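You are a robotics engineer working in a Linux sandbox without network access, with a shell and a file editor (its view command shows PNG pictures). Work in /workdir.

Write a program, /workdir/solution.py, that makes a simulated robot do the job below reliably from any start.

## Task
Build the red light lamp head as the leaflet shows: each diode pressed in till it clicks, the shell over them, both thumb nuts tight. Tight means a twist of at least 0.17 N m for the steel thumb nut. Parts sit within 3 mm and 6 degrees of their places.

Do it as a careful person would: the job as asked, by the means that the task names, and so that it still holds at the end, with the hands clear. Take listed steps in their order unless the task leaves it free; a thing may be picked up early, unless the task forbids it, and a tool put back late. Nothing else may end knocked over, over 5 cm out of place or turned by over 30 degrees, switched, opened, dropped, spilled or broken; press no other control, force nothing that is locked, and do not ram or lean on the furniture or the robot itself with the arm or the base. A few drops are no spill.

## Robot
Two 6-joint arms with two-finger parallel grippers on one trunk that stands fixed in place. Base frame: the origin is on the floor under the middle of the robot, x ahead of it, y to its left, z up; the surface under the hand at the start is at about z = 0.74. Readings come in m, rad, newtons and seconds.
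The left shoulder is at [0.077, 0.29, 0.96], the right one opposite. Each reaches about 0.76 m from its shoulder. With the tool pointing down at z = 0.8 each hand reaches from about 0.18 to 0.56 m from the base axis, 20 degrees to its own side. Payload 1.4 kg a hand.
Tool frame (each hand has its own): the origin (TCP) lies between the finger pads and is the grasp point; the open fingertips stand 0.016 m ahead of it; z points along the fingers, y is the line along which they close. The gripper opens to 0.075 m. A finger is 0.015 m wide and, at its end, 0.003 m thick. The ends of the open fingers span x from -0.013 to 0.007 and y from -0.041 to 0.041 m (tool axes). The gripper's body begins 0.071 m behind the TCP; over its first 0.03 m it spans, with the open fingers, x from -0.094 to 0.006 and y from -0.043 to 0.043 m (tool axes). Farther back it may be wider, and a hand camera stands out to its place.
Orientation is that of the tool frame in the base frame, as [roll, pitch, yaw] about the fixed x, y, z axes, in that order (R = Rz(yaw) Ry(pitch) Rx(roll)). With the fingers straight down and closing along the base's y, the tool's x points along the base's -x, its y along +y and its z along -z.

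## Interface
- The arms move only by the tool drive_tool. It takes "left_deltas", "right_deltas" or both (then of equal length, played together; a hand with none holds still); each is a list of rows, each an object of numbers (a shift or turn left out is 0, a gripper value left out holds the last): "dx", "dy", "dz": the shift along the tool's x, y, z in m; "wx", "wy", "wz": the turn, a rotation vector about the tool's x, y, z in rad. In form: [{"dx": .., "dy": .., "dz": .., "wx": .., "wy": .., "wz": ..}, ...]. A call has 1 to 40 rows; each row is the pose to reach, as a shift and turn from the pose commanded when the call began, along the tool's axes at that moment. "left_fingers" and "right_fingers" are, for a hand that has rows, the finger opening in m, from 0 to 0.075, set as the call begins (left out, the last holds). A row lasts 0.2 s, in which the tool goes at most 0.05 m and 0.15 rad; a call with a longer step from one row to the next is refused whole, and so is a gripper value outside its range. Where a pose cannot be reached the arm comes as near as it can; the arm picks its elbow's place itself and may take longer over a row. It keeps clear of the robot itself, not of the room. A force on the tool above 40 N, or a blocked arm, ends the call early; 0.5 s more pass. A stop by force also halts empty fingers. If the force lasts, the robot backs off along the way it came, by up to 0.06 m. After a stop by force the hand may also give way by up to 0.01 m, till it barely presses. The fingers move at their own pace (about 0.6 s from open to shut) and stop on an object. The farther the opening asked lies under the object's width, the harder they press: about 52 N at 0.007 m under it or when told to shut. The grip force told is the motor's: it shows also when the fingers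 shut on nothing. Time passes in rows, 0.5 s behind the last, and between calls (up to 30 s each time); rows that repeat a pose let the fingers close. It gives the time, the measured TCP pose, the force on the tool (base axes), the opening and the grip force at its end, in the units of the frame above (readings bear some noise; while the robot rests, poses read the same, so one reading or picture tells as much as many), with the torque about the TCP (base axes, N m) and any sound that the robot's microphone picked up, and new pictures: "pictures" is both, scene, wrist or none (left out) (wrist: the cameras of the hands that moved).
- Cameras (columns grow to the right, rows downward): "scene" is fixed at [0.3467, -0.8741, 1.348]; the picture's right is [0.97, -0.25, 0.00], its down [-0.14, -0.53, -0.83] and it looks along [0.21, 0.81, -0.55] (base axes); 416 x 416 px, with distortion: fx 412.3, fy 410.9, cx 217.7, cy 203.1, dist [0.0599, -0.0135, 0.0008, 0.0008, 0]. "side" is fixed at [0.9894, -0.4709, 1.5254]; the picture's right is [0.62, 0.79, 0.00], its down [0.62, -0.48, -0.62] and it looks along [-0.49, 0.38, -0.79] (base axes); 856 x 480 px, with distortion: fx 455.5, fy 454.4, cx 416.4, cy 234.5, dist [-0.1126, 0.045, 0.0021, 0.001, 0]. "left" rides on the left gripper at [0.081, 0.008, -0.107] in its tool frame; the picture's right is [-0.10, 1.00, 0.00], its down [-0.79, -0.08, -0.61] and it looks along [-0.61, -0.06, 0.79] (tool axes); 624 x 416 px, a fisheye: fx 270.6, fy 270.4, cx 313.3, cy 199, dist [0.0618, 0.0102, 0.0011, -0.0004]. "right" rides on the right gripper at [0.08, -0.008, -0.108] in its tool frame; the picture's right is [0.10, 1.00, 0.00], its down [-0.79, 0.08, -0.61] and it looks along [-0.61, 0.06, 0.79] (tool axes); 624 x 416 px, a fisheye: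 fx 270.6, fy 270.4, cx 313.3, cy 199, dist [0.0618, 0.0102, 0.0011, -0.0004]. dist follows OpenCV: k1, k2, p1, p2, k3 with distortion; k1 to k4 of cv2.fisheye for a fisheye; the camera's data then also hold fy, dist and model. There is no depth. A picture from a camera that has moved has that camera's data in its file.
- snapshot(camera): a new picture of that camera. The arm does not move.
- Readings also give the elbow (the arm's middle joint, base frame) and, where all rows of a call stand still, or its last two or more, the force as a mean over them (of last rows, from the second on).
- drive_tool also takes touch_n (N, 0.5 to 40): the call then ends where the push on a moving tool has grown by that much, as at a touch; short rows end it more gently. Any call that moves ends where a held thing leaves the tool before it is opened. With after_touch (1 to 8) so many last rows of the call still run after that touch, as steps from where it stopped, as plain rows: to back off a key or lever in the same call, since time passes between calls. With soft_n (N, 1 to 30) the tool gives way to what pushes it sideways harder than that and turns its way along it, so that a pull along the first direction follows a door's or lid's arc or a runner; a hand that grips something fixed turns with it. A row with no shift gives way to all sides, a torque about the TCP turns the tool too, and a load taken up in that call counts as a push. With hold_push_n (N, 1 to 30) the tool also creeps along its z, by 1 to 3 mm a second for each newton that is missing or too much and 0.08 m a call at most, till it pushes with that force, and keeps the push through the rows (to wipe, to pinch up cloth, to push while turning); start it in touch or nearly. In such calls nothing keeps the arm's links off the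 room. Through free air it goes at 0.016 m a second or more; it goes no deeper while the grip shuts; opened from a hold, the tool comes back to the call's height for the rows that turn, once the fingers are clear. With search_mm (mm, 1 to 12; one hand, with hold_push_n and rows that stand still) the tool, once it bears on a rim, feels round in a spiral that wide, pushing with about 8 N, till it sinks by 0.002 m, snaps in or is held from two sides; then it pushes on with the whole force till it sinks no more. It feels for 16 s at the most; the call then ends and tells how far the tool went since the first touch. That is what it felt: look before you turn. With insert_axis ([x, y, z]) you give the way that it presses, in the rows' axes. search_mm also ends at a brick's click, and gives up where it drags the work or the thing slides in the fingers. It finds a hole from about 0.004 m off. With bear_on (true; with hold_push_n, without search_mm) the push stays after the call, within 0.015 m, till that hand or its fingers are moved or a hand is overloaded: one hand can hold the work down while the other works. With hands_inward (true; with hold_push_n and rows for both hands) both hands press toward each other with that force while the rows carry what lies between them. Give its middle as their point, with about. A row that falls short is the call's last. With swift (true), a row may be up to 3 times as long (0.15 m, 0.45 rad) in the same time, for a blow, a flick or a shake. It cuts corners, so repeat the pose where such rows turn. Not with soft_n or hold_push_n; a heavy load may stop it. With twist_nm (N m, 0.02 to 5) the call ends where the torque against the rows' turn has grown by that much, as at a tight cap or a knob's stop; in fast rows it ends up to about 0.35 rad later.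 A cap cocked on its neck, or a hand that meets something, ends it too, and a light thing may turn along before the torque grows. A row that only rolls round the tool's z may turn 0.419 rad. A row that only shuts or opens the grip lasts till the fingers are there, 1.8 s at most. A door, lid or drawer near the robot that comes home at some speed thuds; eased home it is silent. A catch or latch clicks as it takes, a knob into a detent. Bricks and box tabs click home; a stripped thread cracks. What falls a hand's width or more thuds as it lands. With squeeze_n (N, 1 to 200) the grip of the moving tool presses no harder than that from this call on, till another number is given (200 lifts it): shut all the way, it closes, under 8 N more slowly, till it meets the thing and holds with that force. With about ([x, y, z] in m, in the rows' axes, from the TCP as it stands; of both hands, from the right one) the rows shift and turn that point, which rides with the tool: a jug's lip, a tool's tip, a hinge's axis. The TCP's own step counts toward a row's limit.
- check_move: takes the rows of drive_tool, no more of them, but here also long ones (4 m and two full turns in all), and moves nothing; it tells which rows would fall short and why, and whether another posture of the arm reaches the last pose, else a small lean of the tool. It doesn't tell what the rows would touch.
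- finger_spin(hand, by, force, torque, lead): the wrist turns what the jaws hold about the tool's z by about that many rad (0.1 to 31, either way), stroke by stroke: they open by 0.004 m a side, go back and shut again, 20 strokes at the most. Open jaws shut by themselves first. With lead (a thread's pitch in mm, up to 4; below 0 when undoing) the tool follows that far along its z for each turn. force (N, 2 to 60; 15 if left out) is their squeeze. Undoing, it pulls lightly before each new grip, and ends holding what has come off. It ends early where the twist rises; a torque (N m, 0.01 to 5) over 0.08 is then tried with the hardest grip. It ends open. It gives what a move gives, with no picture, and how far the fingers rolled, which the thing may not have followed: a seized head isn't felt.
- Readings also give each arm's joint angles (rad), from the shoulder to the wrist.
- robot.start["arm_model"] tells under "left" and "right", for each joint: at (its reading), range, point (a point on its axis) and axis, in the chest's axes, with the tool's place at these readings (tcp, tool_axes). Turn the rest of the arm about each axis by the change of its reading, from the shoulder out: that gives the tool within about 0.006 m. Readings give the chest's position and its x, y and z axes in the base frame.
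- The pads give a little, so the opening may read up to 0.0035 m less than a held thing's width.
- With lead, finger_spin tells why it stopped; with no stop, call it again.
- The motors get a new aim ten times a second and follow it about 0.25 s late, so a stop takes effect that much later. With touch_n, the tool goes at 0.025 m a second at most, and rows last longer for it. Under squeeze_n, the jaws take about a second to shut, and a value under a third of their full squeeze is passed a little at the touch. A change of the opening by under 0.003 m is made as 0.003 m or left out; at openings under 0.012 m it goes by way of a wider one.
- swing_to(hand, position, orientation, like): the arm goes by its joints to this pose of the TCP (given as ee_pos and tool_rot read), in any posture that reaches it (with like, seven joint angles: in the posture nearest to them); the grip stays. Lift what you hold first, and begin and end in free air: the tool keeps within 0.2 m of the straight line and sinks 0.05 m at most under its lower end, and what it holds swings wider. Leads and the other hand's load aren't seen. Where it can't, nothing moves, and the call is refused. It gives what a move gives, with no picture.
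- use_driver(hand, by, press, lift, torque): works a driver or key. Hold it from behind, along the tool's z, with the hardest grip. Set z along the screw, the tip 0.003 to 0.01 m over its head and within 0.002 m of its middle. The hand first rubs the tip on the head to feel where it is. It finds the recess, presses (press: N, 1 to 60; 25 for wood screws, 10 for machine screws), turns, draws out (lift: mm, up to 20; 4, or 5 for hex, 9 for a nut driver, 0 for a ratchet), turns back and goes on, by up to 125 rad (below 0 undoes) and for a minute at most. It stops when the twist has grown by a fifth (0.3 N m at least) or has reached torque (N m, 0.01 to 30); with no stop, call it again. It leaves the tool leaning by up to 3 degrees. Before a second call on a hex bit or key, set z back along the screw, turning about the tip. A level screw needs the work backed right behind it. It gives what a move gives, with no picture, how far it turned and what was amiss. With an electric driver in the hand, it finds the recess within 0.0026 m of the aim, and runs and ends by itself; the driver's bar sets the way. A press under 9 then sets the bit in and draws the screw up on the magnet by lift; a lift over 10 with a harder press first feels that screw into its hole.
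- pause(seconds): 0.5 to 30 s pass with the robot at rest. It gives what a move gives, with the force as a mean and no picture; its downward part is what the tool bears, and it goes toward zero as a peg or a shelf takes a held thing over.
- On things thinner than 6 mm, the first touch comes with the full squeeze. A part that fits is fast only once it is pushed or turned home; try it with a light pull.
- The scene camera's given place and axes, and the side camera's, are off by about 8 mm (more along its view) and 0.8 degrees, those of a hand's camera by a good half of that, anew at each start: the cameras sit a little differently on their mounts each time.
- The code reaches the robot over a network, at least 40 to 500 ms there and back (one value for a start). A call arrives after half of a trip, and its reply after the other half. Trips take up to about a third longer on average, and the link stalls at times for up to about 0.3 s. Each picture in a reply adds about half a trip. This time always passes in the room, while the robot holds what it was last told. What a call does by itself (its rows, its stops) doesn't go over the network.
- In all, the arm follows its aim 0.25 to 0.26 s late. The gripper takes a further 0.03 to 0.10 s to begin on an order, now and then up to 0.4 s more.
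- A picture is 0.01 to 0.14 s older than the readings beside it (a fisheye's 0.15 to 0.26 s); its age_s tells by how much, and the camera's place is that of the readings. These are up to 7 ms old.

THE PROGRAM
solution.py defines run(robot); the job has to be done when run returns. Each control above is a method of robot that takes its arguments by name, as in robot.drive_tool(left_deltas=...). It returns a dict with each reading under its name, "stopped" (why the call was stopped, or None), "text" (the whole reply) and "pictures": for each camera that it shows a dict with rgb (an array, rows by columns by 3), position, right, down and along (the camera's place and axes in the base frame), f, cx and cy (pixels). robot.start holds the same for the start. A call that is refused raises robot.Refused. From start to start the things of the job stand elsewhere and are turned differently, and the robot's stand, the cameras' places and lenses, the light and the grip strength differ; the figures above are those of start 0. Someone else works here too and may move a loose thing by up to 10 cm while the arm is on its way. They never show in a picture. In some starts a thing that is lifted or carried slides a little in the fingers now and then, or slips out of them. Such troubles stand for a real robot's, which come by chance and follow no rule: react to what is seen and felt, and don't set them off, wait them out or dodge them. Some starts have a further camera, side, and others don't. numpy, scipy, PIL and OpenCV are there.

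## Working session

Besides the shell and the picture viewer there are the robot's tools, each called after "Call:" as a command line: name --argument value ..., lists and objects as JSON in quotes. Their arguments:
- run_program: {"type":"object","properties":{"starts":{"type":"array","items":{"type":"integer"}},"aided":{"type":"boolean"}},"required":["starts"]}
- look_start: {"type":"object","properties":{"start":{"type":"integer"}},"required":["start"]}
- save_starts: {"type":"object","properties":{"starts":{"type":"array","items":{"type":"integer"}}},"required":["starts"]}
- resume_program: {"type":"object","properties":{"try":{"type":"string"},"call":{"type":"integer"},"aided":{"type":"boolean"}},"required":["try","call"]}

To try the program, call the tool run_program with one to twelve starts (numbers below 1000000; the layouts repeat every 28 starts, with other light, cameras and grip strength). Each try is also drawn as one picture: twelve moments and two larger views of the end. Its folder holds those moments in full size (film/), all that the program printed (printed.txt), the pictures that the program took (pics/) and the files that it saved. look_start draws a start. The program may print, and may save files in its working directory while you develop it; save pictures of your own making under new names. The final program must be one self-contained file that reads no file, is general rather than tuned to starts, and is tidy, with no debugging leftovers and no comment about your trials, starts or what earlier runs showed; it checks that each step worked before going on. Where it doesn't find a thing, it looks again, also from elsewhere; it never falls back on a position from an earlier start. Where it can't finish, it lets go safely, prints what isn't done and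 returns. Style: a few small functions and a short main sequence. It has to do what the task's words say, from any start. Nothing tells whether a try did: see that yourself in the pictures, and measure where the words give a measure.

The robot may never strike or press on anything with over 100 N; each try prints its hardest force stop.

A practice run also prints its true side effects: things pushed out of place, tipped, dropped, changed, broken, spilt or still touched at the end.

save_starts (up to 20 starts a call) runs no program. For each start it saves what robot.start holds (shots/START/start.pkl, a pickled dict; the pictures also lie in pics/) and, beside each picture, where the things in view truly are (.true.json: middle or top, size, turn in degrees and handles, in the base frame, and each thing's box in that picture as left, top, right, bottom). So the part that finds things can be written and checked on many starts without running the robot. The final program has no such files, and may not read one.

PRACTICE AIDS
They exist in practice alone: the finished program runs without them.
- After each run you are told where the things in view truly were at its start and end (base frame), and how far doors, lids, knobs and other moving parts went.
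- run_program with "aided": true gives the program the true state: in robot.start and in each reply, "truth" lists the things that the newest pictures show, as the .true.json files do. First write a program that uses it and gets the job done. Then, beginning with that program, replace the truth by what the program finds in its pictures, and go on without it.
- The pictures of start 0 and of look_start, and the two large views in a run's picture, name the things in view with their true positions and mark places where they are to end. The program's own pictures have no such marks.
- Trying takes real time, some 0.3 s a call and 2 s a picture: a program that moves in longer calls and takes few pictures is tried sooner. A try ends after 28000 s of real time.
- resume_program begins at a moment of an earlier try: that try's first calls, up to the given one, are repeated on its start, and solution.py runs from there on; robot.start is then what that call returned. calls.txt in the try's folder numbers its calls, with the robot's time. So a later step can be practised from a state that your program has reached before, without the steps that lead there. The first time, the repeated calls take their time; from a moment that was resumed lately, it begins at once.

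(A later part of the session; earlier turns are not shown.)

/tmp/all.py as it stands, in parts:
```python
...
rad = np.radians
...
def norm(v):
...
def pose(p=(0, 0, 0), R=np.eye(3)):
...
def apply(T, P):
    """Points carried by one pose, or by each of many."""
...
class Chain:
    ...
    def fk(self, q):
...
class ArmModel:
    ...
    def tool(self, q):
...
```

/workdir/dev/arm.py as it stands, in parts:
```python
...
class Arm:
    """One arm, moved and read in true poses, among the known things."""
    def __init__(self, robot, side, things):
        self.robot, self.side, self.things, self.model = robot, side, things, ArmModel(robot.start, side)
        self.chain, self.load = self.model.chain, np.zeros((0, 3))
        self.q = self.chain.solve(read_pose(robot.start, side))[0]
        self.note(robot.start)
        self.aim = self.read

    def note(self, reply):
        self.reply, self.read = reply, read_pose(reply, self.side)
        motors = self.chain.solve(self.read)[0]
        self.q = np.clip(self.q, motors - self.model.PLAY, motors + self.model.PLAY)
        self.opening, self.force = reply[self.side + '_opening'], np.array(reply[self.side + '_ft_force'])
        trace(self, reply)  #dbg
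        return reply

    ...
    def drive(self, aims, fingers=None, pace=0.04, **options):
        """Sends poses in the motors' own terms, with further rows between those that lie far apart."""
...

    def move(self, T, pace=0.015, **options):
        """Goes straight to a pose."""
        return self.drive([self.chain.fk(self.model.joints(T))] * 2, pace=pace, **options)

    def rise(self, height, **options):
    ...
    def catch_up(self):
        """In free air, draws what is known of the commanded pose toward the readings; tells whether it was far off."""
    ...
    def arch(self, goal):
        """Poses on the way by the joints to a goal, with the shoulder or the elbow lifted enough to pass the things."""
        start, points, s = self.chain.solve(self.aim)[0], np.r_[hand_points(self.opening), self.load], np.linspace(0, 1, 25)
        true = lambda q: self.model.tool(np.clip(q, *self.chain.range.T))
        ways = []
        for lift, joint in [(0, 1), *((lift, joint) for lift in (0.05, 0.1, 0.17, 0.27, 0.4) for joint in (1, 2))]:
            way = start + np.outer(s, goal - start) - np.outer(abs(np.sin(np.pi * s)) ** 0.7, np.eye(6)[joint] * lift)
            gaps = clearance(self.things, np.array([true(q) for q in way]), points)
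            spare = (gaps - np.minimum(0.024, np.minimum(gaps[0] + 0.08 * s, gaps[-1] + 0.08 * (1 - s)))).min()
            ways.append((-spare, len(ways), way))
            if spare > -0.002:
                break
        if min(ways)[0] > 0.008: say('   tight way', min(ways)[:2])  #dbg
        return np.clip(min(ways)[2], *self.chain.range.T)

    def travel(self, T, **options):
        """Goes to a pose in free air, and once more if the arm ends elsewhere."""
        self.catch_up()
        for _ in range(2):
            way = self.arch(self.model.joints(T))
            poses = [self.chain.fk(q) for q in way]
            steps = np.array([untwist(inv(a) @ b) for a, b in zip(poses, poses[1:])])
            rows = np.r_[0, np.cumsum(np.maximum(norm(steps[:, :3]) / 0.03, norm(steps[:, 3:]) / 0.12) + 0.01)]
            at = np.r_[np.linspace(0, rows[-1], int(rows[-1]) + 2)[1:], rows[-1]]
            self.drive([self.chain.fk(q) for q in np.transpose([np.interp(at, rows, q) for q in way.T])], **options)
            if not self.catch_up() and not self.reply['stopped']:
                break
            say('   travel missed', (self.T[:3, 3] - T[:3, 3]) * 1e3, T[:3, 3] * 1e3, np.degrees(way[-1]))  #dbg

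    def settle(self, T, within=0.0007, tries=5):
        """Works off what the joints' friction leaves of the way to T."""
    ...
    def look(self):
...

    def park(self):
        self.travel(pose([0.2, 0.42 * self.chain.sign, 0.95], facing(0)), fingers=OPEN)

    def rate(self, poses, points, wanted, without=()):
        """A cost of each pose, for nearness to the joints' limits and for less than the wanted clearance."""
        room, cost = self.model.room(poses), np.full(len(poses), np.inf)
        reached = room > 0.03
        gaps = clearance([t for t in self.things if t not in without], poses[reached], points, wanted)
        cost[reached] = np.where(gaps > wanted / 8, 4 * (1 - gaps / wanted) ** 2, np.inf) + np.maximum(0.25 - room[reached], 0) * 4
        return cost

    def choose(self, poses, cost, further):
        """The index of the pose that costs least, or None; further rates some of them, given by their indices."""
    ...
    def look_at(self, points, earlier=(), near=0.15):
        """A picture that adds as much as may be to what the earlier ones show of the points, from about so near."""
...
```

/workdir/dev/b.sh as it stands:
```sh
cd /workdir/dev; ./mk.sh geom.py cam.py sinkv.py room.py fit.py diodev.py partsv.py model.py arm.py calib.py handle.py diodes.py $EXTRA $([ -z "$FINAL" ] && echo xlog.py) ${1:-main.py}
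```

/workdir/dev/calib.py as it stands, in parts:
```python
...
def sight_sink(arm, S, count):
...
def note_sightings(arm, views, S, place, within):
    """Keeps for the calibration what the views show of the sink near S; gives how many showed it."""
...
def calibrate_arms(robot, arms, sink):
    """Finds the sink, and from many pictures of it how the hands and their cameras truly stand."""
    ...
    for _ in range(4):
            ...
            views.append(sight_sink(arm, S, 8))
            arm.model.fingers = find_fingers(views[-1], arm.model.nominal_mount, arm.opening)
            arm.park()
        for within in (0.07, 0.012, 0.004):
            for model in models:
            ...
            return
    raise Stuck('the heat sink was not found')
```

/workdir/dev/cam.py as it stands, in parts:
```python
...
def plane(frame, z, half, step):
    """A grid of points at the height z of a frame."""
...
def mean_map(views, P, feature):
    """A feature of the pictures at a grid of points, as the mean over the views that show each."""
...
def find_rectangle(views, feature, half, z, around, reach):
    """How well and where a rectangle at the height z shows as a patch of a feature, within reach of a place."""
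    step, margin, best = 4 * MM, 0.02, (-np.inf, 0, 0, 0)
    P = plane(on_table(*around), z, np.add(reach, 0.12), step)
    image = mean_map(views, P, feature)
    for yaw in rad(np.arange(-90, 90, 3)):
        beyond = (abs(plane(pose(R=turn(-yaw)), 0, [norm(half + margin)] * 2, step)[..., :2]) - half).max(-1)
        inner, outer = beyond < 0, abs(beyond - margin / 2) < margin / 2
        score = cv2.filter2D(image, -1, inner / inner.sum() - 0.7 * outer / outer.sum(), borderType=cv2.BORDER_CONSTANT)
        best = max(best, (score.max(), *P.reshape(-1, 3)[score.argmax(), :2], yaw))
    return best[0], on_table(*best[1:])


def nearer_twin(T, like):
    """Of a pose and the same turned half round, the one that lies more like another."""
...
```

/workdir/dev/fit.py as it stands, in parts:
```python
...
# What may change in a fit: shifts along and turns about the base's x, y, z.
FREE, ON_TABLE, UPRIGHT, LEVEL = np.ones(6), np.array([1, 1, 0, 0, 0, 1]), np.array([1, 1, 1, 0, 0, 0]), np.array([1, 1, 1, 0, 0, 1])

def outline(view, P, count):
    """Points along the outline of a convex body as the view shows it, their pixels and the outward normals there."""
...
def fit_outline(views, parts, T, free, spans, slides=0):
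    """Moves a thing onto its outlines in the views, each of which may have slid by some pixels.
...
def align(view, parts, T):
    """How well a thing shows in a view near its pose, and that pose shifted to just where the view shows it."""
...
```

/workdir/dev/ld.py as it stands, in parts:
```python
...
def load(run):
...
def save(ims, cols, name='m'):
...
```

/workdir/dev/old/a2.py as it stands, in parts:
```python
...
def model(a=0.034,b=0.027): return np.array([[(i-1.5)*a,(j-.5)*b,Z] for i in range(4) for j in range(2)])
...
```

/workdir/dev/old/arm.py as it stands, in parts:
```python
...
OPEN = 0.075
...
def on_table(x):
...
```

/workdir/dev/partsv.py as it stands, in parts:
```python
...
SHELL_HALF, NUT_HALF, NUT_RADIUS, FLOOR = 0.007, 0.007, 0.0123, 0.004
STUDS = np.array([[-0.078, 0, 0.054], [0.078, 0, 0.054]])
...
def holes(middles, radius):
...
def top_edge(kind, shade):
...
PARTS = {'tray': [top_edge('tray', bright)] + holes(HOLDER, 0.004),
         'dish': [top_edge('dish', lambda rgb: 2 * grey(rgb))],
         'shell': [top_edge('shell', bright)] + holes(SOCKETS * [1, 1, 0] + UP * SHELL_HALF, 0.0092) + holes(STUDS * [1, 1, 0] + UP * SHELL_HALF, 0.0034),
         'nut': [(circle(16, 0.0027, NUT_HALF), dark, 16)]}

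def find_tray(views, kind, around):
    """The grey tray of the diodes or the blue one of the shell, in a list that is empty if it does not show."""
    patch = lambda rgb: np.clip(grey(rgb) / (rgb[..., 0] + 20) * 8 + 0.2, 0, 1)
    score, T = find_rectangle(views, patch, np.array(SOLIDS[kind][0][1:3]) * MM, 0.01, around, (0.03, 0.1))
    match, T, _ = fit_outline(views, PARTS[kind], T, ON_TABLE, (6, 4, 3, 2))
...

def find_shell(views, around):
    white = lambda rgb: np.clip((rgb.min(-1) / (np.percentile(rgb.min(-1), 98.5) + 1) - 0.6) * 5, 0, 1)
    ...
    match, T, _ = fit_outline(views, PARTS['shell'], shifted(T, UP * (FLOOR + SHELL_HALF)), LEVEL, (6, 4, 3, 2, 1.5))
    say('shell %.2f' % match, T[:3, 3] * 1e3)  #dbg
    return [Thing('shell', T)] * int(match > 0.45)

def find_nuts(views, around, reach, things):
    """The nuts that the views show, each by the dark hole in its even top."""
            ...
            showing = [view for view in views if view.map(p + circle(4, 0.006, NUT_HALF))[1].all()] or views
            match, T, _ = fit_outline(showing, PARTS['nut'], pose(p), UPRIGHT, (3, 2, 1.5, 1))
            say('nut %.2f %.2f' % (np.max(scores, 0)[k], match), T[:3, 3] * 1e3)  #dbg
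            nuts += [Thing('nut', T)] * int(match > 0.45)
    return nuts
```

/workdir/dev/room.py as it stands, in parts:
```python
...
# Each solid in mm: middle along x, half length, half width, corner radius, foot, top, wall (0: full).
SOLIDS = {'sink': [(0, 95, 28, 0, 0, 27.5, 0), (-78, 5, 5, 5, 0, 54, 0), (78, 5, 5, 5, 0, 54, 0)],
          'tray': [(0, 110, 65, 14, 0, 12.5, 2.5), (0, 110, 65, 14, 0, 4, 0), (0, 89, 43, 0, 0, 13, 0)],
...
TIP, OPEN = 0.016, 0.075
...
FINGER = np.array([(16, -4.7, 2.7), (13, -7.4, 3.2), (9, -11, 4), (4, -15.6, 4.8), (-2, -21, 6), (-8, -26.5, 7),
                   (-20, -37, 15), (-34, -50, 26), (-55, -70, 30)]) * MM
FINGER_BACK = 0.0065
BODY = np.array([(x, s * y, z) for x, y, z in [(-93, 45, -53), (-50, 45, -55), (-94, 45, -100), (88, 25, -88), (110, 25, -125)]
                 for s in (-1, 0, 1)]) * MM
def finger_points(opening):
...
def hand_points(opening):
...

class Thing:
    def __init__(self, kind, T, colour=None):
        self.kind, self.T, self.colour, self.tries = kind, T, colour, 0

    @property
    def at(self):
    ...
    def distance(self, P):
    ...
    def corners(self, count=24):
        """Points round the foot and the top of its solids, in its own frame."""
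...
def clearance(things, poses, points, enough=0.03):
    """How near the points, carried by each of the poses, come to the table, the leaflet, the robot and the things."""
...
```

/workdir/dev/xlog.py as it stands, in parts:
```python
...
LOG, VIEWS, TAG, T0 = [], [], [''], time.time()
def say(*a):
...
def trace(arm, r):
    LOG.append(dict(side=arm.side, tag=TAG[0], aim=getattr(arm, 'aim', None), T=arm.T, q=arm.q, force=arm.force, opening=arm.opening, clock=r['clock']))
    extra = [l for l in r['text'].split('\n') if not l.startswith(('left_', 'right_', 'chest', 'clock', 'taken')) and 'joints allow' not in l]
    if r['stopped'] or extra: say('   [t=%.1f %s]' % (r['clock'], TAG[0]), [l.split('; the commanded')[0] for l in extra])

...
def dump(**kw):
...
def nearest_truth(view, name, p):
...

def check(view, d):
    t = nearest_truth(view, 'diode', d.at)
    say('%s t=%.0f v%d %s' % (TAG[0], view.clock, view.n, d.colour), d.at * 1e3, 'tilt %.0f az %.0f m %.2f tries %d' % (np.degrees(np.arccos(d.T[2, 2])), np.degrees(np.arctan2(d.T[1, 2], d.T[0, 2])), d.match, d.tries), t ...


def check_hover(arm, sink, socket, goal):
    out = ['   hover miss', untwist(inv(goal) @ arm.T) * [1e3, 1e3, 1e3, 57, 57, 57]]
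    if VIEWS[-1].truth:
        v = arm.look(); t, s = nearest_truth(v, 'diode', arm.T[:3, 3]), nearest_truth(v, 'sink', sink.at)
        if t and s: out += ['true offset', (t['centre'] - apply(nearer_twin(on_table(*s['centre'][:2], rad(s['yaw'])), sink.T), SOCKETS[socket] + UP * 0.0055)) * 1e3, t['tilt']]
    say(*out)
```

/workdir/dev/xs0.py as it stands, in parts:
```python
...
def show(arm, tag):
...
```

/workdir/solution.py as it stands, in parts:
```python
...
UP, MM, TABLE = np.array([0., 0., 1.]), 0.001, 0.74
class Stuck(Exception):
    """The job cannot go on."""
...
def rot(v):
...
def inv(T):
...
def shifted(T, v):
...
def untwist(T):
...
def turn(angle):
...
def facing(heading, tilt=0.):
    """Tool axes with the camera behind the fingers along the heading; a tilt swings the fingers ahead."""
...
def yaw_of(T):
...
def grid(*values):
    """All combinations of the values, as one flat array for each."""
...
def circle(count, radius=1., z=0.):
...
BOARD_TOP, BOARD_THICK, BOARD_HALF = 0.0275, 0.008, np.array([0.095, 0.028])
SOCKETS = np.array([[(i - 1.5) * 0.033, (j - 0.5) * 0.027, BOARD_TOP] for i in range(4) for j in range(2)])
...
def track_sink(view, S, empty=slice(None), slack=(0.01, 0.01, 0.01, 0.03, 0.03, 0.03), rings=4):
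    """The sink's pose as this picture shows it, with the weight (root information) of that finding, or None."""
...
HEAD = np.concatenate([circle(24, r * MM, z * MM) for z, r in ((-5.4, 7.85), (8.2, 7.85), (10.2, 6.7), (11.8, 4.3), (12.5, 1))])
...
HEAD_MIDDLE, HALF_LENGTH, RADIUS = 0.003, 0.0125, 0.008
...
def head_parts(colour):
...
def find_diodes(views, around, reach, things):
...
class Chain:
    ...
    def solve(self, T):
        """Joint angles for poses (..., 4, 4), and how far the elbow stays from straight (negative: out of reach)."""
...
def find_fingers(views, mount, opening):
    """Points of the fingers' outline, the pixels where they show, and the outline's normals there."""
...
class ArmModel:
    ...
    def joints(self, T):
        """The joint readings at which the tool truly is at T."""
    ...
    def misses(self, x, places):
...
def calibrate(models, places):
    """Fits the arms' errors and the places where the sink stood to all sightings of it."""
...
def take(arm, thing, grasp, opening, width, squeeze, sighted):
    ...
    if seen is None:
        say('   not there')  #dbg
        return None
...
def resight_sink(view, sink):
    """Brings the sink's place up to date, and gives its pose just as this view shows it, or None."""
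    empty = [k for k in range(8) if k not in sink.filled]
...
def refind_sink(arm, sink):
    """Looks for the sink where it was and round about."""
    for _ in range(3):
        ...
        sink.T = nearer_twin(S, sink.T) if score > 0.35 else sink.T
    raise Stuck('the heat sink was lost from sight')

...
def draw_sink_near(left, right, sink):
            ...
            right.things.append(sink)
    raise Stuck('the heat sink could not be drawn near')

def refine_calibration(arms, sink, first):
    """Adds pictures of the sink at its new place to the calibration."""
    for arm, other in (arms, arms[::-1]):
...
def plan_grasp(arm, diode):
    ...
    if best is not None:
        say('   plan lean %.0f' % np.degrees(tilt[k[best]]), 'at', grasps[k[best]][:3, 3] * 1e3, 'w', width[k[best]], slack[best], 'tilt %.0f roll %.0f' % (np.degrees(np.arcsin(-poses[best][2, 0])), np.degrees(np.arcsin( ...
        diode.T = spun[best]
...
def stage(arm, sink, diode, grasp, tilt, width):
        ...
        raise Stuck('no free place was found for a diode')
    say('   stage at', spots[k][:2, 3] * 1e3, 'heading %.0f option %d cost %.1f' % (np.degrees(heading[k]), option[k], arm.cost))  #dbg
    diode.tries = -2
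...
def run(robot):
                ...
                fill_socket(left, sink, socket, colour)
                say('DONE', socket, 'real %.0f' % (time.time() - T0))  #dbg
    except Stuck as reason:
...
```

```bash
cd /workdir/dev && python3 - <<'E'
from ld import *
for run,t0,t1 in (('027_start2',440,478),('027_start3',365,403),('027_start0',255,276)):
    LOG,V,kw=load(run); print(run)
    for l in LOG:
        if t0<l['clock']<t1: print(' ',round(l['clock'],1),l['T'][:3,3]*1e3,l['force'],round(l['opening']*1e3,1))
    for v in V:
        if t0<v.clock<t1+8: print('  view',v.n,v.clock,[(t['name'][:9],t['centre'],t['tilt'],t['yaw']) for t in v.truth if 'sink' in t['name'] or ('red' in t['name'] and norm(np.array(t['centre'])-v.tool[:3,3])<0.07)])
E
grep -h "went since" ../runs/027*/notes.txt | cut -c1-150; grep -h "hover" ../runs/027*/notes.txt | sed 's/.*true/true/'
```

```text
027_start2
  440.9 [278.4  39.5 767.4] [ 0.7 -0.7 -0.1] 14.6
  442.5 [278.4  39.3 795.6] [ 0.4 -0.2 -1.2] 14.6
  445.1 [349.7   5.1 826.7] [-1.8  0.4 -0.6] 14.6
  446.3 [349.    6.  810.6] [-1.   0.8 -1. ] 14.6
  447.9 [349.    5.9 801.3] [0. 0. 0.] 14.6
  448.7 [349.    5.9 801.2] [ 0.3 -0.5 -0.3] 14.6
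  449.5 [349.1   5.8 800.7] [0.  0.2 0.5] 14.6
  467.2 [348.    6.5 789.1] [-1.  -0.2  7.6] 14.6
  468.7 [348.2   6.5 789.5] [-0.6  0.1  3.2] 14.6
  470.3 [347.9   5.4 813.2] [-0.7 -0.5 -5.5] 14.6
  472.1 [300.3  57.7 791.9] [-0.8 -0.1 -0.6] 14.6
  473.3 [300.6  57.9 785.9] [ 2.1 -3.  20.1] 14.6
  474.3 [301.2  57.2 786.9] [ 1.1 -1.6  5.9] 14.6
  475.7 [300.6  57.6 786. ] [-0.1  0.1  0.9] 29.4
  477.5 [300.   58.  818.6] [0.9 0.1 0.5] 29.4
  view 69 446.3 [('lamp heat', [0.309, -0.03, 0.767], 0, -150.0), ('red diode', [0.345, 0.006, 0.796], 1, 115.0), ('red diode', [0.33, -0.034, 0.773], 1, -155.0)]
  view 70 449.5 [('lamp heat', [0.309, -0.03, 0.767], 0, -150.0), ('red diode', [0.345, 0.006, 0.786], 1, 115.0), ('red diode', [0.33, -0.034, 0.773], 1, -155.0)]
  view 71 479.2 [('lamp heat', [0.281, 0.007, 0.767], 0, -123.0), ('red diode', [0.261, 0.001, 0.773], 1, -134.0), ('red diode', [0.297, 0.056, 0.773], 1, 115.0), ('red diode', [0.301, 0.014, 0.773], 1, -128.0)]
  view 72 484.2 [('lamp heat', [0.281, 0.007, 0.767], 0, -123.0), ('red diode', [0.297, 0.056, 0.773], 1, 115.0)]
027_start3
  367.6 [282.9 -91.8 800.8] [-0.5 -0.4  0.5] 14.3
  368.9 [282.3 -92.4 798.8] [ 0.3 -0.2  0.7] 14.3
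  370.0 [281.4 -92.2 798.4] [ 1.5  0.4 -0.2] 14.3
  371.2 [281.4 -92.2 798.4] [-0.2  0.2  0.4] 14.3
  372.4 [281.4 -92.2 798.4] [0.6 0.2 0.4] 14.3
  373.5 [281.9 -93.7 800. ] [-0.5  1.2 -1.2] 14.3
  392.3 [283.4 -92.  789.2] [-1.3 -2.6  8.6] 14.3
  394.4 [283.7 -91.8 789.4] [-3.2  0.8  2.5] 14.3
  396.6 [286.8 -91.4 815.2] [ 0.2  1.9 -4. ] 14.3
  401.3 [317.6 157.9 795.3] [ 0.6 -7.7 27.9] 14.3
  402.9 [317.4 156.9 797.9] [-0.1 -2.1 14.5] 14.3
  view 52 373.5 [('lamp heat', [0.32, -0.047, 0.767], 0, -139.0), ('red diode', [0.293, -0.09, 0.785], 0, -85.0)]
027_start0
  257.9 [274.4 -94.5 828.4] [-0.3  2.2  0.8] 14.5
  259.3 [274.3 -93.9 811.7] [-0.4  0.3  0.5] 14.5
  261.2 [273.8 -93.9 800.1] [ 1.2 -0.5  0. ] 14.5
  262.1 [273.6 -94.2 800.1] [-1.9  1.3 -0.1] 14.5
  263.1 [272.9 -94.  798.8] [ 0.8 -0.3 -0.2] 14.5
  264.0 [272.7 -93.9 798.7] [0. 0. 0.] 14.5
  264.9 [271.7 -93.9 798.1] [ 0.  -0.4  0.7] 14.5
  265.8 [271.8 -94.2 798.4] [0.1 0.6 0.1] 14.5
  270.4 [270.6 -94.4 786.2] [-1.1  0.8  3.6] 14.5
  272.2 [270.9 -94.4 786.1] [-0.3  1.1  3.8] 14.5
  273.8 [270.7 -93.6 784.6] [-0.1  0.7  0.5] 25.5
  275.9 [270.6 -94.7 823.3] [ 0.7 -2.7 -0.3] 25.5
  view 45 259.3 [('lamp heat', [0.301, -0.048, 0.767], 0, 50.0), ('red diode', [0.282, -0.095, 0.797], 0, 40.0)]
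  view 46 265.8 [('lamp heat', [0.301, -0.048, 0.767], 0, 50.0), ('red diode', [0.28, -0.094, 0.783], 0, 40.0)]
  view 47 280.5 [('lamp heat', [0.301, -0.048, 0.767], 0, 50.0), ('red diode', [0.46, 0.14, 0.748], 90, 74.0)]
   [t=270.4 d0] ['the left tool went since the first touch: [0.0, 0.0004, -0.0052]', 'heard: snap', 'stopped in row 5 (left hand): it sank and bears a
   [t=349.4 d3] ['the left tool went since the first touch: [0.0002, 0.0003, -0.0055]', 'heard: snap', 'stopped in row 5 (left hand): it sank and bear
   [t=458.6 d4] ['the left tool went since the first touch: [-0.0002, 0.0002, -0.0053]', 'heard: snap', 'stopped in row 5 (left hand): it sank and bea
   [t=541.0 d7] ['the left tool went since the first touch: [-0.0003, -0.0004, -0.0056]', 'heard: snap', 'stopped in row 5 (left hand): it sank and be
   [t=662.6 d1] ['the left tool went since the first touch: [0.0003, 0.0002, -0.005]', 'heard: snap', 'stopped in row 5 (left hand): it sank and bears
   [t=752.9 d2] ['the left tool went since the first touch: [0.0, 0.0001, -0.0055]', 'heard: snap', 'stopped in row 5 (left hand): it sank and bears a
   [t=824.0 d5] ['the left tool went since the first touch: [0.0005, -0.0001, -0.0053]', 'heard: snap', 'stopped in row 5 (left hand): it sank and bea
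   [t=976.9 d6] ['the left tool went since the first touch: [-0.0005, 0.0007, -0.0058]', 'heard: snap', 'stopped in row 5 (left hand): it sank and bea
   [t=257.8 d0] ['the left tool went since the first touch: [-0.0006, 0.0006, -0.0049]', 'heard: snap', 'stopped in row 5 (left hand): it sank and bea
   [t=332.0 d3] ['the left tool went since the first touch: [-0.0002, -0.0002, -0.0048]', 'heard: snap', 'stopped in row 5 (left hand): it sank and be
   [t=380.6 d4] ['the left tool went since the first touch: [0.0001, -0.0002, -0.0045]', 'heard: snap', 'stopped in row 5 (left hand): it sank and bea
   [t=467.2 d7] ['the left tool went since the first touch: [0.0001, 0.0006, -0.0025]']
   [t=392.3 d0] ['the left tool went since the first touch: [0.0002, 0.0003, -0.0032]']
true offset [ 0.5  0.6 10. ] 0
true offset [-0.1 -0.  12. ] 0
true offset [ 0.1  0.  12. ] 0
true offset [ 0.5  0.4 12. ] 0
true offset [ 0.2 -0.8 12. ] 1
true offset [ 0.3  0.3 12. ] 0
true offset [-0.3 -0.3 13. ] 1
true offset [ 1.8 -2.2 12. ] 0
true offset [ 0.5  0.1 11. ] 0
true offset [ 1.  -1.4 13. ] 1
true offset [ 1.  -0.6 13. ] 0
true offset [-0.1 -0.4 13. ] 1
true offset [ 1.5 -0.3 12. ] 0
```

```bash
cd /workdir/dev && sed -n 14,24p ../runs/027_start3/notes.txt | cut -c1-200; python3 - <<'E'
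from ld import *
LOG,V,kw=load('027_start3')
for l in LOG:
    if 253<l['clock']<300: print(' ',round(l['clock'],1),l['T'][:3,3]*1e3,l['force'],round(l['opening']*1e3,1))
for v in V[41:44]: print(v.n,v.clock,[(t['centre'],t['tilt']) for t in v.truth if 'red' in t['name']])
save([v.rgb for v in V[40:44]],2)
E
```

```text
d0 t=253 v40 red [455.2  91.4 755.2] tilt 38 az -91 m 0.76 tries 0 ('true', [-6.8, -3.6, 0.2], 37)
   plan lean 20 at [-2.   0.  13.3] w 0.016 0.014 tilt -18 roll -1 cost 2.3 of 2.5
   take: seen shift [-1.1  1.1 -0.1] miss [-0.8  0.4  0.8 -0.1 -0.1  0.1] F [-2.6  1.1  1.2]
   stage at [280.  40.] heading -150 option 0 cost 0.4
   [t=278.6 d0] ['stopped in row 8 (left hand): the force on the tool changed by as much as was asked']
   down: miss [ 0.7 -0.7  0.2  0.   0.1 -0. ] dz -0.4 F [-0.1 -0.1  0.1]
   tight way (np.float64(0.009951129182174757), 9)
   no diode
d0 t=305 v46 red [389.9 167.  756.3] tilt 26 az 5 m 0.79 tries 0 ('true', [-6.1, -3.0, 0.3], 26)
   plan lean 0 at [ 0.  0. 15.] w 0.016 0.014 tilt -26 roll -1 cost 0.8 of 1.5
   take: seen shift [-1.6  0.9 -0.1] miss [-0.4  0.2 -0.3  0.2  0.1 -0. ] F [ 0.2 -0.3  0.7]
  253.3 [446.5  73.4 796.4] [-1.   0.8  0.1] 74.9
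  259.1 [454.9  88.9 795.7] [0.2 0.7 0.1] 29.6
  261.1 [454.2  89.7 787. ] [ 0.3 -0.1  0.4] 29.6
  263.3 [452.7  91.2 768.5] [-1.8  1.3  0.9] 29.6
  264.5 [455.   89.3 769.2] [-1.5  1.   0.5] 29.6
  265.6 [454.6  89.5 768.8] [-0.4  0.6  0.9] 29.6
  267.0 [454.6  89.8 767.4] [-2.6  1.1  1.2] 29.6
  268.9 [454.   90.2 767.3] [ 1.7 -1.2  1.3] 14.6
  271.0 [455.4  88.8 796. ] [ 0.6  0.7 -0.6] 14.6
  274.6 [287.7  43.7 781.3] [ 0.4 -1.1  0.3] 14.6
  276.1 [286.   43.8 770.9] [0.  1.1 0.5] 14.6
  278.6 [284.9  43.6 763.5] [-0.1 -0.1  0.1] 14.6
  280.5 [284.6  43.1 763.6] [-0.1  0.6 -0.3] 29.4
  282.7 [283.3  43.7 797.6] [-0.8  0.3 -0.9] 29.4
  286.3 [269.1  11.9 804.2] [-0.7 -0.2  1.1] 74.9
  292.4 [304.6  65.9 791.9] [-0.9  0.   0.7] 74.9
  296.2 [423.4 179.7 799.9] [-1.3  0.  -0.7] 74.9
41 259.1 [([0.462, 0.095, 0.755], 37), ([0.518, 0.127, 0.759], 0), ([0.396, 0.17, 0.756], 25), ([0.564, 0.173, 0.759], 0)]
42 286.3 [([0.288, 0.045, 0.753], 0), ([0.518, 0.127, 0.759], 0), ([0.396, 0.17, 0.756], 26), ([0.564, 0.173, 0.759], 0)]
43 292.4 [([0.229, 0.037, 0.748], 90), ([0.518, 0.127, 0.759], 0), ([0.396, 0.17, 0.756], 26), ([0.564, 0.173, 0.759], 0)]
```

View /workdir/v/m.png

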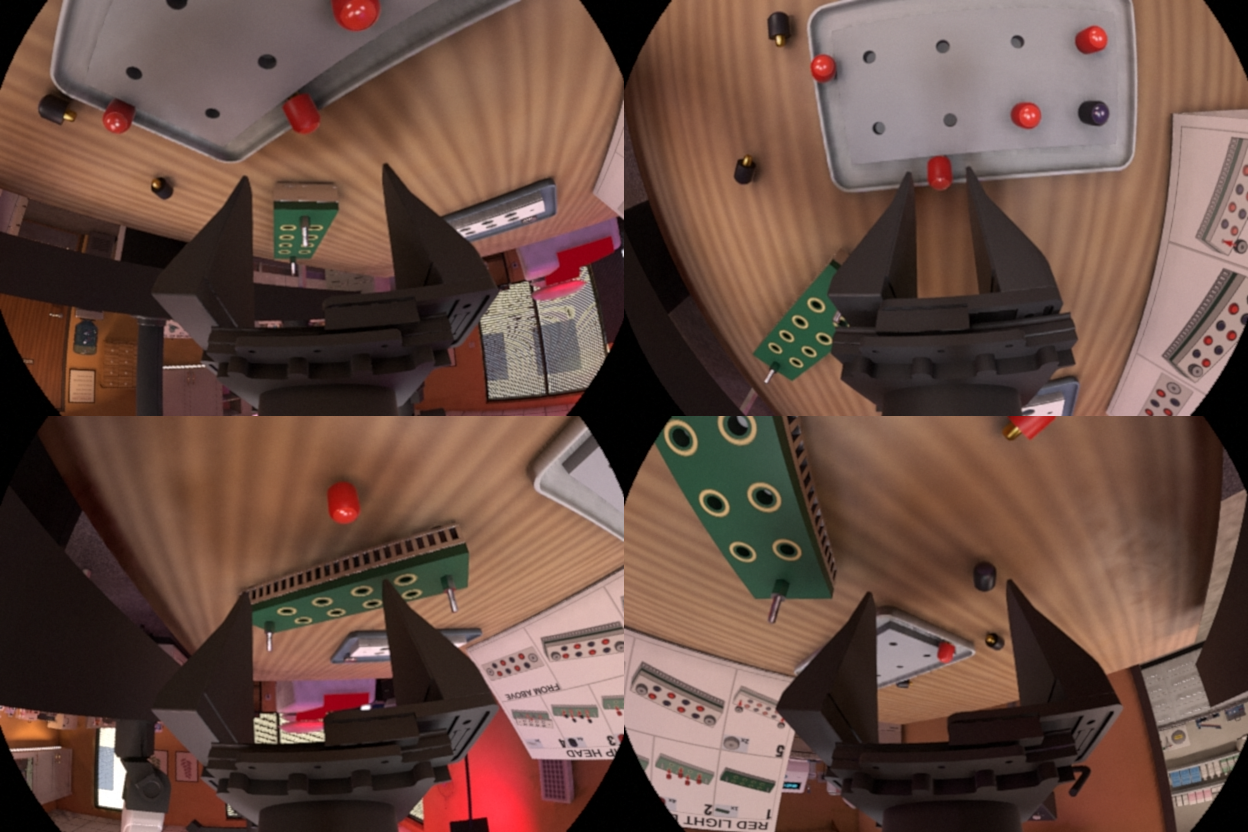

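```bash
cd /workdir/dev && python3 - <<'E'
from ld import *
from arm import *
import arm as A; A.trace=lambda *a:None; A.say=print
LOG,V,kw=load('027_start3')
class Rb: start = pickle.load(open('../shots/3/start.pkl', 'rb'))
d=Thing('diode',pose([.280,.040,.7525])); sink=Thing('sink',on_table(.3116,-.0482,rad(40)))
L=Arm(Rb,'left',[d,sink]); L.model.x=kw['models'][0]
a,b=[l for l in LOG if abs(l['clock']-286.3)<.1][0],[l for l in LOG if abs(l['clock']-292.4)<.1][0]
print(np.degrees(a['q']),np.degrees(b['q']))
L.aim=L.chain.fk(a['q']); way=L.arch(b['q'])
for q in way[::2]:
    T=L.model.tool(q); P=apply(T,hand_points(OPEN)); print(T[:3,3]*1e3,'diode gap %.0f'%(d.distance(P).min()*1e3),'all %.0f'%(clearance([d,sink],T[None],hand_points(OPEN))[0]*1e3))
E
grep -n "snapshot" ../runs/027_start3/calls.txt | sed -n 44,48p; cat ../runs/027_start3/printed.txt | head
```

```text
[ 50.6  17.5 130.8   1.9  79.2 -17.5] [ 46.9  28.9 112.5  41.  112.6 100.7]
   tight way (np.float64(0.00986399953296311), 9)
[269.1  11.9 804.2] diode gap 33 all 23
[279.2   3.  853.5] diode gap 79 all 14
[282.8   2.  881.8] diode gap 103 all 20
[285.    3.  902.6] diode gap 119 all 30
[286.7   4.9 917.1] diode gap 130 all 30
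[288.7   7.2 925.4] diode gap 135 all 30
[291.5  10.  927.6] diode gap 135 all 30
[295.   13.3 923.4] diode gap 130 all 30
[299.2  17.5 913. ] diode gap 120 all 30
[303.7  23.3 896.1] diode gap 104 all 30
[307.7  31.5 872.8] diode gap 84 all 30
[309.9  43.6 842.2] diode gap 60 all 30
[304.6  65.9 791.9] diode gap 43 all 19
104:104 259.6 s snapshot
118:118 286.9 s snapshot
120:120 292.9 s snapshot
122:122 296.7 s snapshot
124:124 301.8 s snapshot
Not done: a red diode is not in its socket
```

```bash
cd /workdir/dev && mkdir -p old/v3 && cp *.py old/v3/ && python3 - <<'E'
s=open('arm.py').read()
s=s.replace("""        self.chain, self.load = self.model.chain, np.zeros((0, 3))
""","""        self.chain, self.other, self.parked, self.held, self.clicks = self.model.chain, None, False, None, 0
""")
s=s.replace("""        self.opening, self.force = reply[self.side + '_opening'], np.array(reply[self.side + '_ft_force'])
""","""        self.opening, self.clicks = reply[self.side + '_opening'], self.clicks + ('snap' in reply['text'])
        self.force, self.moment = np.array(reply[self.side + '_ft_force']), np.array(reply[self.side + '_moment'])  #dbg
""")
s=s.replace('''    def move(self, T, pace=0.015, **options):
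        """Goes straight to a pose."""
        return self.drive([self.chain.fk(self.model.joints(T))] * 2, pace=pace, **options)
''','''    def follow(self, poses, **options):
        return self.drive([self.chain.fk(self.model.joints(T)) for T in poses], **options)

    def move(self, T, pace=0.015, **options):
        return self.follow([T, T], pace=pace, **options)

    def push(self, force, **options):
        """Presses downward, and keeps pressing."""
        return self.drive([self.aim] * 7, hold_push_n=force, **options)
''')
s=s.replace("""        start, points, s = self.chain.solve(self.aim)[0], np.r_[hand_points(self.opening), self.load], np.linspace(0, 1, 25)
""","""        start, points, s = self.chain.solve(self.aim)[0], hand_points(self.opening), np.linspace(0, 1, 25)
        points = np.r_[points, apply(self.held.grasp, self.held.corners(8))] if self.held else points
""")
s=s.replace('''    def travel(self, T, **options):
        """Goes to a pose in free air, and once more if the arm ends elsewhere."""
        self.catch_up()
''','''    def travel(self, T, **options):
        """Goes to a pose in free air, with the other arm out of the way."""
        self.other.park()
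        self.parked = False
        self.swing(T, **options)

    def park(self):
        if not self.parked:
            self.swing(pose([0.22, 0.43 * self.chain.sign, 0.95], facing(0)))
            self.parked = True

    def swing(self, T, **options):
        """Goes to a pose in an arch, and once more if the arm ends elsewhere."""
        self.catch_up()
''')
s=s.replace('''            if not self.catch_up() and not self.reply['stopped']:
                break
''','''            if self.reply['stopped']:
                self.rise(0.05)
            elif not self.catch_up():
                break
''')
s=s.replace('''    def park(self):
        self.travel(pose([0.2, 0.42 * self.chain.sign, 0.95], facing(0)), fingers=OPEN)

''','')
s=s.replace('''    def rate(self''','''    def outward(self, P):
        """The heading from the shoulder to points."""
        return np.arctan2(P[..., 1] - self.chain.base[1], P[..., 0] - self.chain.base[0])

    def rate(self''')
open('arm.py','w').write(s)

s=open('room.py').read()
s=s.replace("""        self.kind, self.T, self.colour, self.tries = kind, T, colour, 0
""","""        self.kind, self.T, self.colour, self.tries = kind, T, colour, 0
        self.grasp = self.width = self.tilt = None
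""")
s=s.replace("""class Thing:
""",'''class Thing:
    """A thing at the pose T. Once planned: its pose in the hand, the width held, and the hand's tilt at which it is upright."""

''')
s=s.replace("""          'tray':""","""          'tray':""").replace("'sink': [(0, 95, 28, 0, 0, 27.5, 0), ","'sink': [(0, 95, 28, 0, 0, 27.5, 0), (0, 58, 22, 8, 0, 46, 0), ")
open('room.py','w').write(s)

s=open('calib.py').read()
s=s.replace("""            arm.model.fingers = find_fingers(views[-1], arm.model.nominal_mount, arm.opening)
            arm.park()
""","""            arm.model.fingers = find_fingers(views[-1], arm.model.nominal_mount, arm.opening)
""")
open('calib.py','w').write(s)

s=open('cam.py').read()
s=s.replace("""    P = plane(on_table(*around), z, np.add(reach, 0.12), step)
    image = mean_map(views, P, feature)
""","""    P = plane(on_table(*around), z, np.add(reach, 0.12), step)
    image, within = mean_map(views, P, feature), (abs(P[..., :2] - around) <= reach).all(-1)
""").replace("borderType=cv2.BORDER_CONSTANT)\n","borderType=cv2.BORDER_CONSTANT) * within\n")
open('cam.py','w').write(s)

s=open('partsv.py').read()
s=s.replace("around, (0.03, 0.1))","around, (0.15, 0.17))")
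s=s.replace("""         'nut': [(circle""","""         'lamp': [top_edge('shell', bright)] + [(np.r_[circle(16, 0.0092, SHELL_HALF), HEAD[24:] - UP * MM] + [x, y, 0], dark, 10) for x, y, _ in SOCKETS],
         'nut': [(circle""")
a=s.index("def find_shell"); b=s.index("def find_nuts")
s=s[:a]+'''def white(rgb):
    return np.clip((rgb.min(-1) / (np.percentile(rgb.min(-1), 98.5) + 1) - 0.6) * 5, 0, 1)


def fit_shell(views, T, parts='shell'):
    match, T, _ = fit_outline(views, PARTS[parts], T, LEVEL, (6, 4, 3))
    return fit_outline(views, PARTS[parts], T, FREE, (4, 3, 2, 1.5))[:2]


def find_shell(views):
    """The loose shell, in a list that is empty if it does not show."""
    found = []
    for z in (FLOOR + SHELL_HALF, 0.05):
        T = find_rectangle(views, white, BOARD_HALF, z + SHELL_HALF, (0.42, -0.22), (0.2, 0.3))[1]
        found.append(fit_shell(views, shifted(T, UP * z)))
    match, T = max(found, key=lambda f: f[0])
    say('shell %.2f' % match, T[:3, 3] * 1e3, T[:3, 2] * 57)  #dbg
    return [Thing('shell', T)] * int(match > 0.45)


'''+s[b:]
s=s.replace("""            match, T, _ = fit_outline(showing, PARTS['nut'], pose(p), UPRIGHT, (3, 2, 1.5, 1))
""","""            T = fit_outline(showing, PARTS['nut'], pose(p), UPRIGHT, (3, 2))[1]
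            T[2, 3] = TABLE + NUT_HALF + FLOOR * any(t.kind == 'dish' and t.distance(p[None]) < 0.0095 for t in things)
            match, T, _ = fit_outline(showing, PARTS['nut'], T, SLIDING, (2, 1.5, 1))
""").replace("nuts += [Thing('nut', T)]","nuts += [Thing('nut', T, 'steel')]")
open('partsv.py','w').write(s)
s=open('fit.py').read()
s=s.replace("FREE, ON_TABLE, UPRIGHT, LEVEL = np.ones(6), np.array([1, 1, 0, 0, 0, 1]), np.array([1, 1, 1, 0, 0, 0]), np.array([1, 1, 1, 0, 0, 1])",
"FREE, LEVEL, ON_TABLE, UPRIGHT, SLIDING = np.array([(1, 1, 1, 1, 1, 1), (1, 1, 1, 0, 0, 1), (1, 1, 0, 0, 0, 1), (1, 1, 1, 0, 0, 0), (1, 1, 0, 0, 0, 0)])")
open('fit.py','w').write(s)
E
cat > handle.py <<'E'
from calib import *
from partsv import *

# ---------------------------------------------------------------- taking and setting down

def of_kind(things, *kinds):
    return [t for t in things if t.kind in kinds]


def holds(arm):
    """Whether the fingers still close on the held thing; if not, the hand counts as empty."""
    if arm.held and abs(arm.opening + 0.0012 - arm.held.width) > 0.003:
        say('   LOST', arm.held.kind, arm.opening)  #dbg
        arm.held = None
    return bool(arm.held)


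def let_go(arm, opening):
    arm.grip(opening)
    arm.held = None
    arm.rise(0.035)


def take(arm, thing, opening, squeeze, sighted):
    """Takes a thing by its planned grasp, and tells whether it came along; sighted gives its pose anew from a last picture."""
    arm.travel(shifted(thing.T @ inv(thing.grasp), UP * 0.028), fingers=opening)
    seen = sighted(arm.look())
    if seen is None:
        say('   not there')  #dbg
        return False
    goal = seen @ inv(thing.grasp)
    arm.move(shifted(goal, UP * 0.018))
    arm.settle(shifted(goal, UP * 0.018), 0.001, 3)
    if not arm.move(goal, pace=0.004, touch_n=5)['stopped']:
        arm.settle(goal, tries=3)
    say('   take: seen shift', (seen - thing.T)[:3, 3] * 1e3, 'miss', untwist(inv(goal) @ arm.T) * [1e3, 1e3, 1e3, 57, 57, 57], 'F', arm.force)  #dbg
    if arm.T[2, 3] - goal[2, 3] < 0.003:
        arm.held, thing.grasp = thing, pose((inv(arm.T) @ seen)[:3, 3] * [1, 0, 1], thing.grasp[:3, :3])
        arm.grip(0, squeeze_n=squeeze)
    if not holds(arm):
        let_go(arm, opening)
        return False
    arm.things.remove(thing)
    arm.rise(0.03)
    return holds(arm)


def set_down(arm, goal):
    """Lowers the held thing till it rests, with the hand at about the goal, and lets go; tells whether it was still held."""
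    thing = arm.held
    arm.travel(shifted(goal, UP * 0.02))
    if not holds(arm):
        return False
    arm.move(shifted(goal, UP * 0.006), pace=0.008)
    arm.move(shifted(goal, UP * -0.008), pace=0.0015, touch_n=2)
    say('   down: miss', untwist(inv(goal) @ arm.T) * [1e3, 1e3, 1e3, 57, 57, 57], 'dz %.1f' % ((arm.T - goal)[2, 3] * 1e3), 'F', arm.force)  #dbg
    thing.T = arm.T @ thing.grasp
    arm.things.append(thing)
    let_go(arm, thing.width + 0.016)
    return True


# ---------------------------------------------------------------- step 2: look round, and draw the sink near to both hands

SHELL_SEAT = pose(UP * (BOARD_TOP + SHELL_HALF))


def resight_sink(view, sink):
    """Brings the sink's place up to date, and gives its pose just as this view shows it, or None."""
    if sink.covered:
        T = fit_outline([view], PARTS['lamp'], sink.T @ SHELL_SEAT, ON_TABLE, (10, 7, 5))[1]
        match, T, _ = fit_outline([view], PARTS['lamp'], T, LEVEL, (4, 3, 2, 1.5))
        sink.match = match  #dbg
        found = match > 0.45 and [T @ inv(SHELL_SEAT)]
    else:
        found = track_sink(view, sink.T, [k for k in range(8) if k not in sink.filled], (0.01, 0.01, 0.002, 0.004, 0.004, 0.05), 0)
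    if found:
        sink.T = on_table(*found[0][:2, 3], yaw_of(found[0]))
        return pose(found[0][:3, 3], sink.T[:3, :3])


def search_sink(view, sink, reach):
    """Like resight_sink, for a sink that may have moved by so much."""
    seen, known = resight_sink(view, sink), sink.T
    if seen is None:
        feature, z = (white, BOARD_TOP + 2 * SHELL_HALF) if sink.covered else (green, BOARD_TOP)
        sink.T = nearer_twin(find_rectangle([view], feature, BOARD_HALF, z, sink.at[:2], (reach, reach))[1], known)
        seen = resight_sink(view, sink)
        sink.T = known if seen is None else sink.T
    return seen


def refind_sink(arm, sink):
    """Looks for the sink where it was and round about."""
    views = []
    for k in range(6):
        views.append(arm.look_at(sink.at + circle(12, 0.05 + 0.02 * k, BOARD_TOP), views, 0.2 + 0.015 * k))
        if search_sink(views[-1], sink, 0.15) is not None:
            return
    raise Stuck('the heat sink was lost from sight')


def survey(arm, sink):
    """Looks over the whole table with both hands, and finds all loose things anew."""
    views, things = [], arm.things
    for hand in (arm, arm.other):
        area = np.stack(grid(np.arange(0.22, 0.66, 0.04), np.arange(0, 0.47, 0.04) * hand.chain.sign - 0.09, [TABLE + 0.01]), -1)
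        views += hand.survey(area, 6, 0.25)
    if all(resight_sink(view, sink) is None for view in sorted(views, key=lambda view: norm(view.eye - sink.at))[:4]):
        refind_sink(arm.other, sink)
    things[:] = [sink] + (find_tray(views, 'tray', (0.5, 0.1)) or of_kind(things, 'tray')) + (find_tray(views, 'dish', (0.5, -0.33)) or of_kind(things, 'dish'))
    things += [] if sink.covered else find_shell(views)
    things += find_nuts(views, (0.42, -0.09), (0.25, 0.48), things)
    things += find_diodes(views, (0.42, -0.09), (0.25, 0.48), things) if len(sink.filled) < len(SOCKETS) else []
    say('survey t=%.0f' % arm.reply['clock'], [(d.colour[0], *(d.at * 1e3).round().astype(int).tolist(), round(float(d.match), 2)) for d in of_kind(things, 'diode')])  #dbg


def long_grasps(top, depths):
    """Poses in the hand of the sink or the shell, held across its width so deep under its top, and a cost for each."""
    side, tilt, depth, along = grid((0, np.pi), rad(np.arange(-10, 41, 5)), depths, (-0.012, -0.006, 0, 0.006, 0.012))
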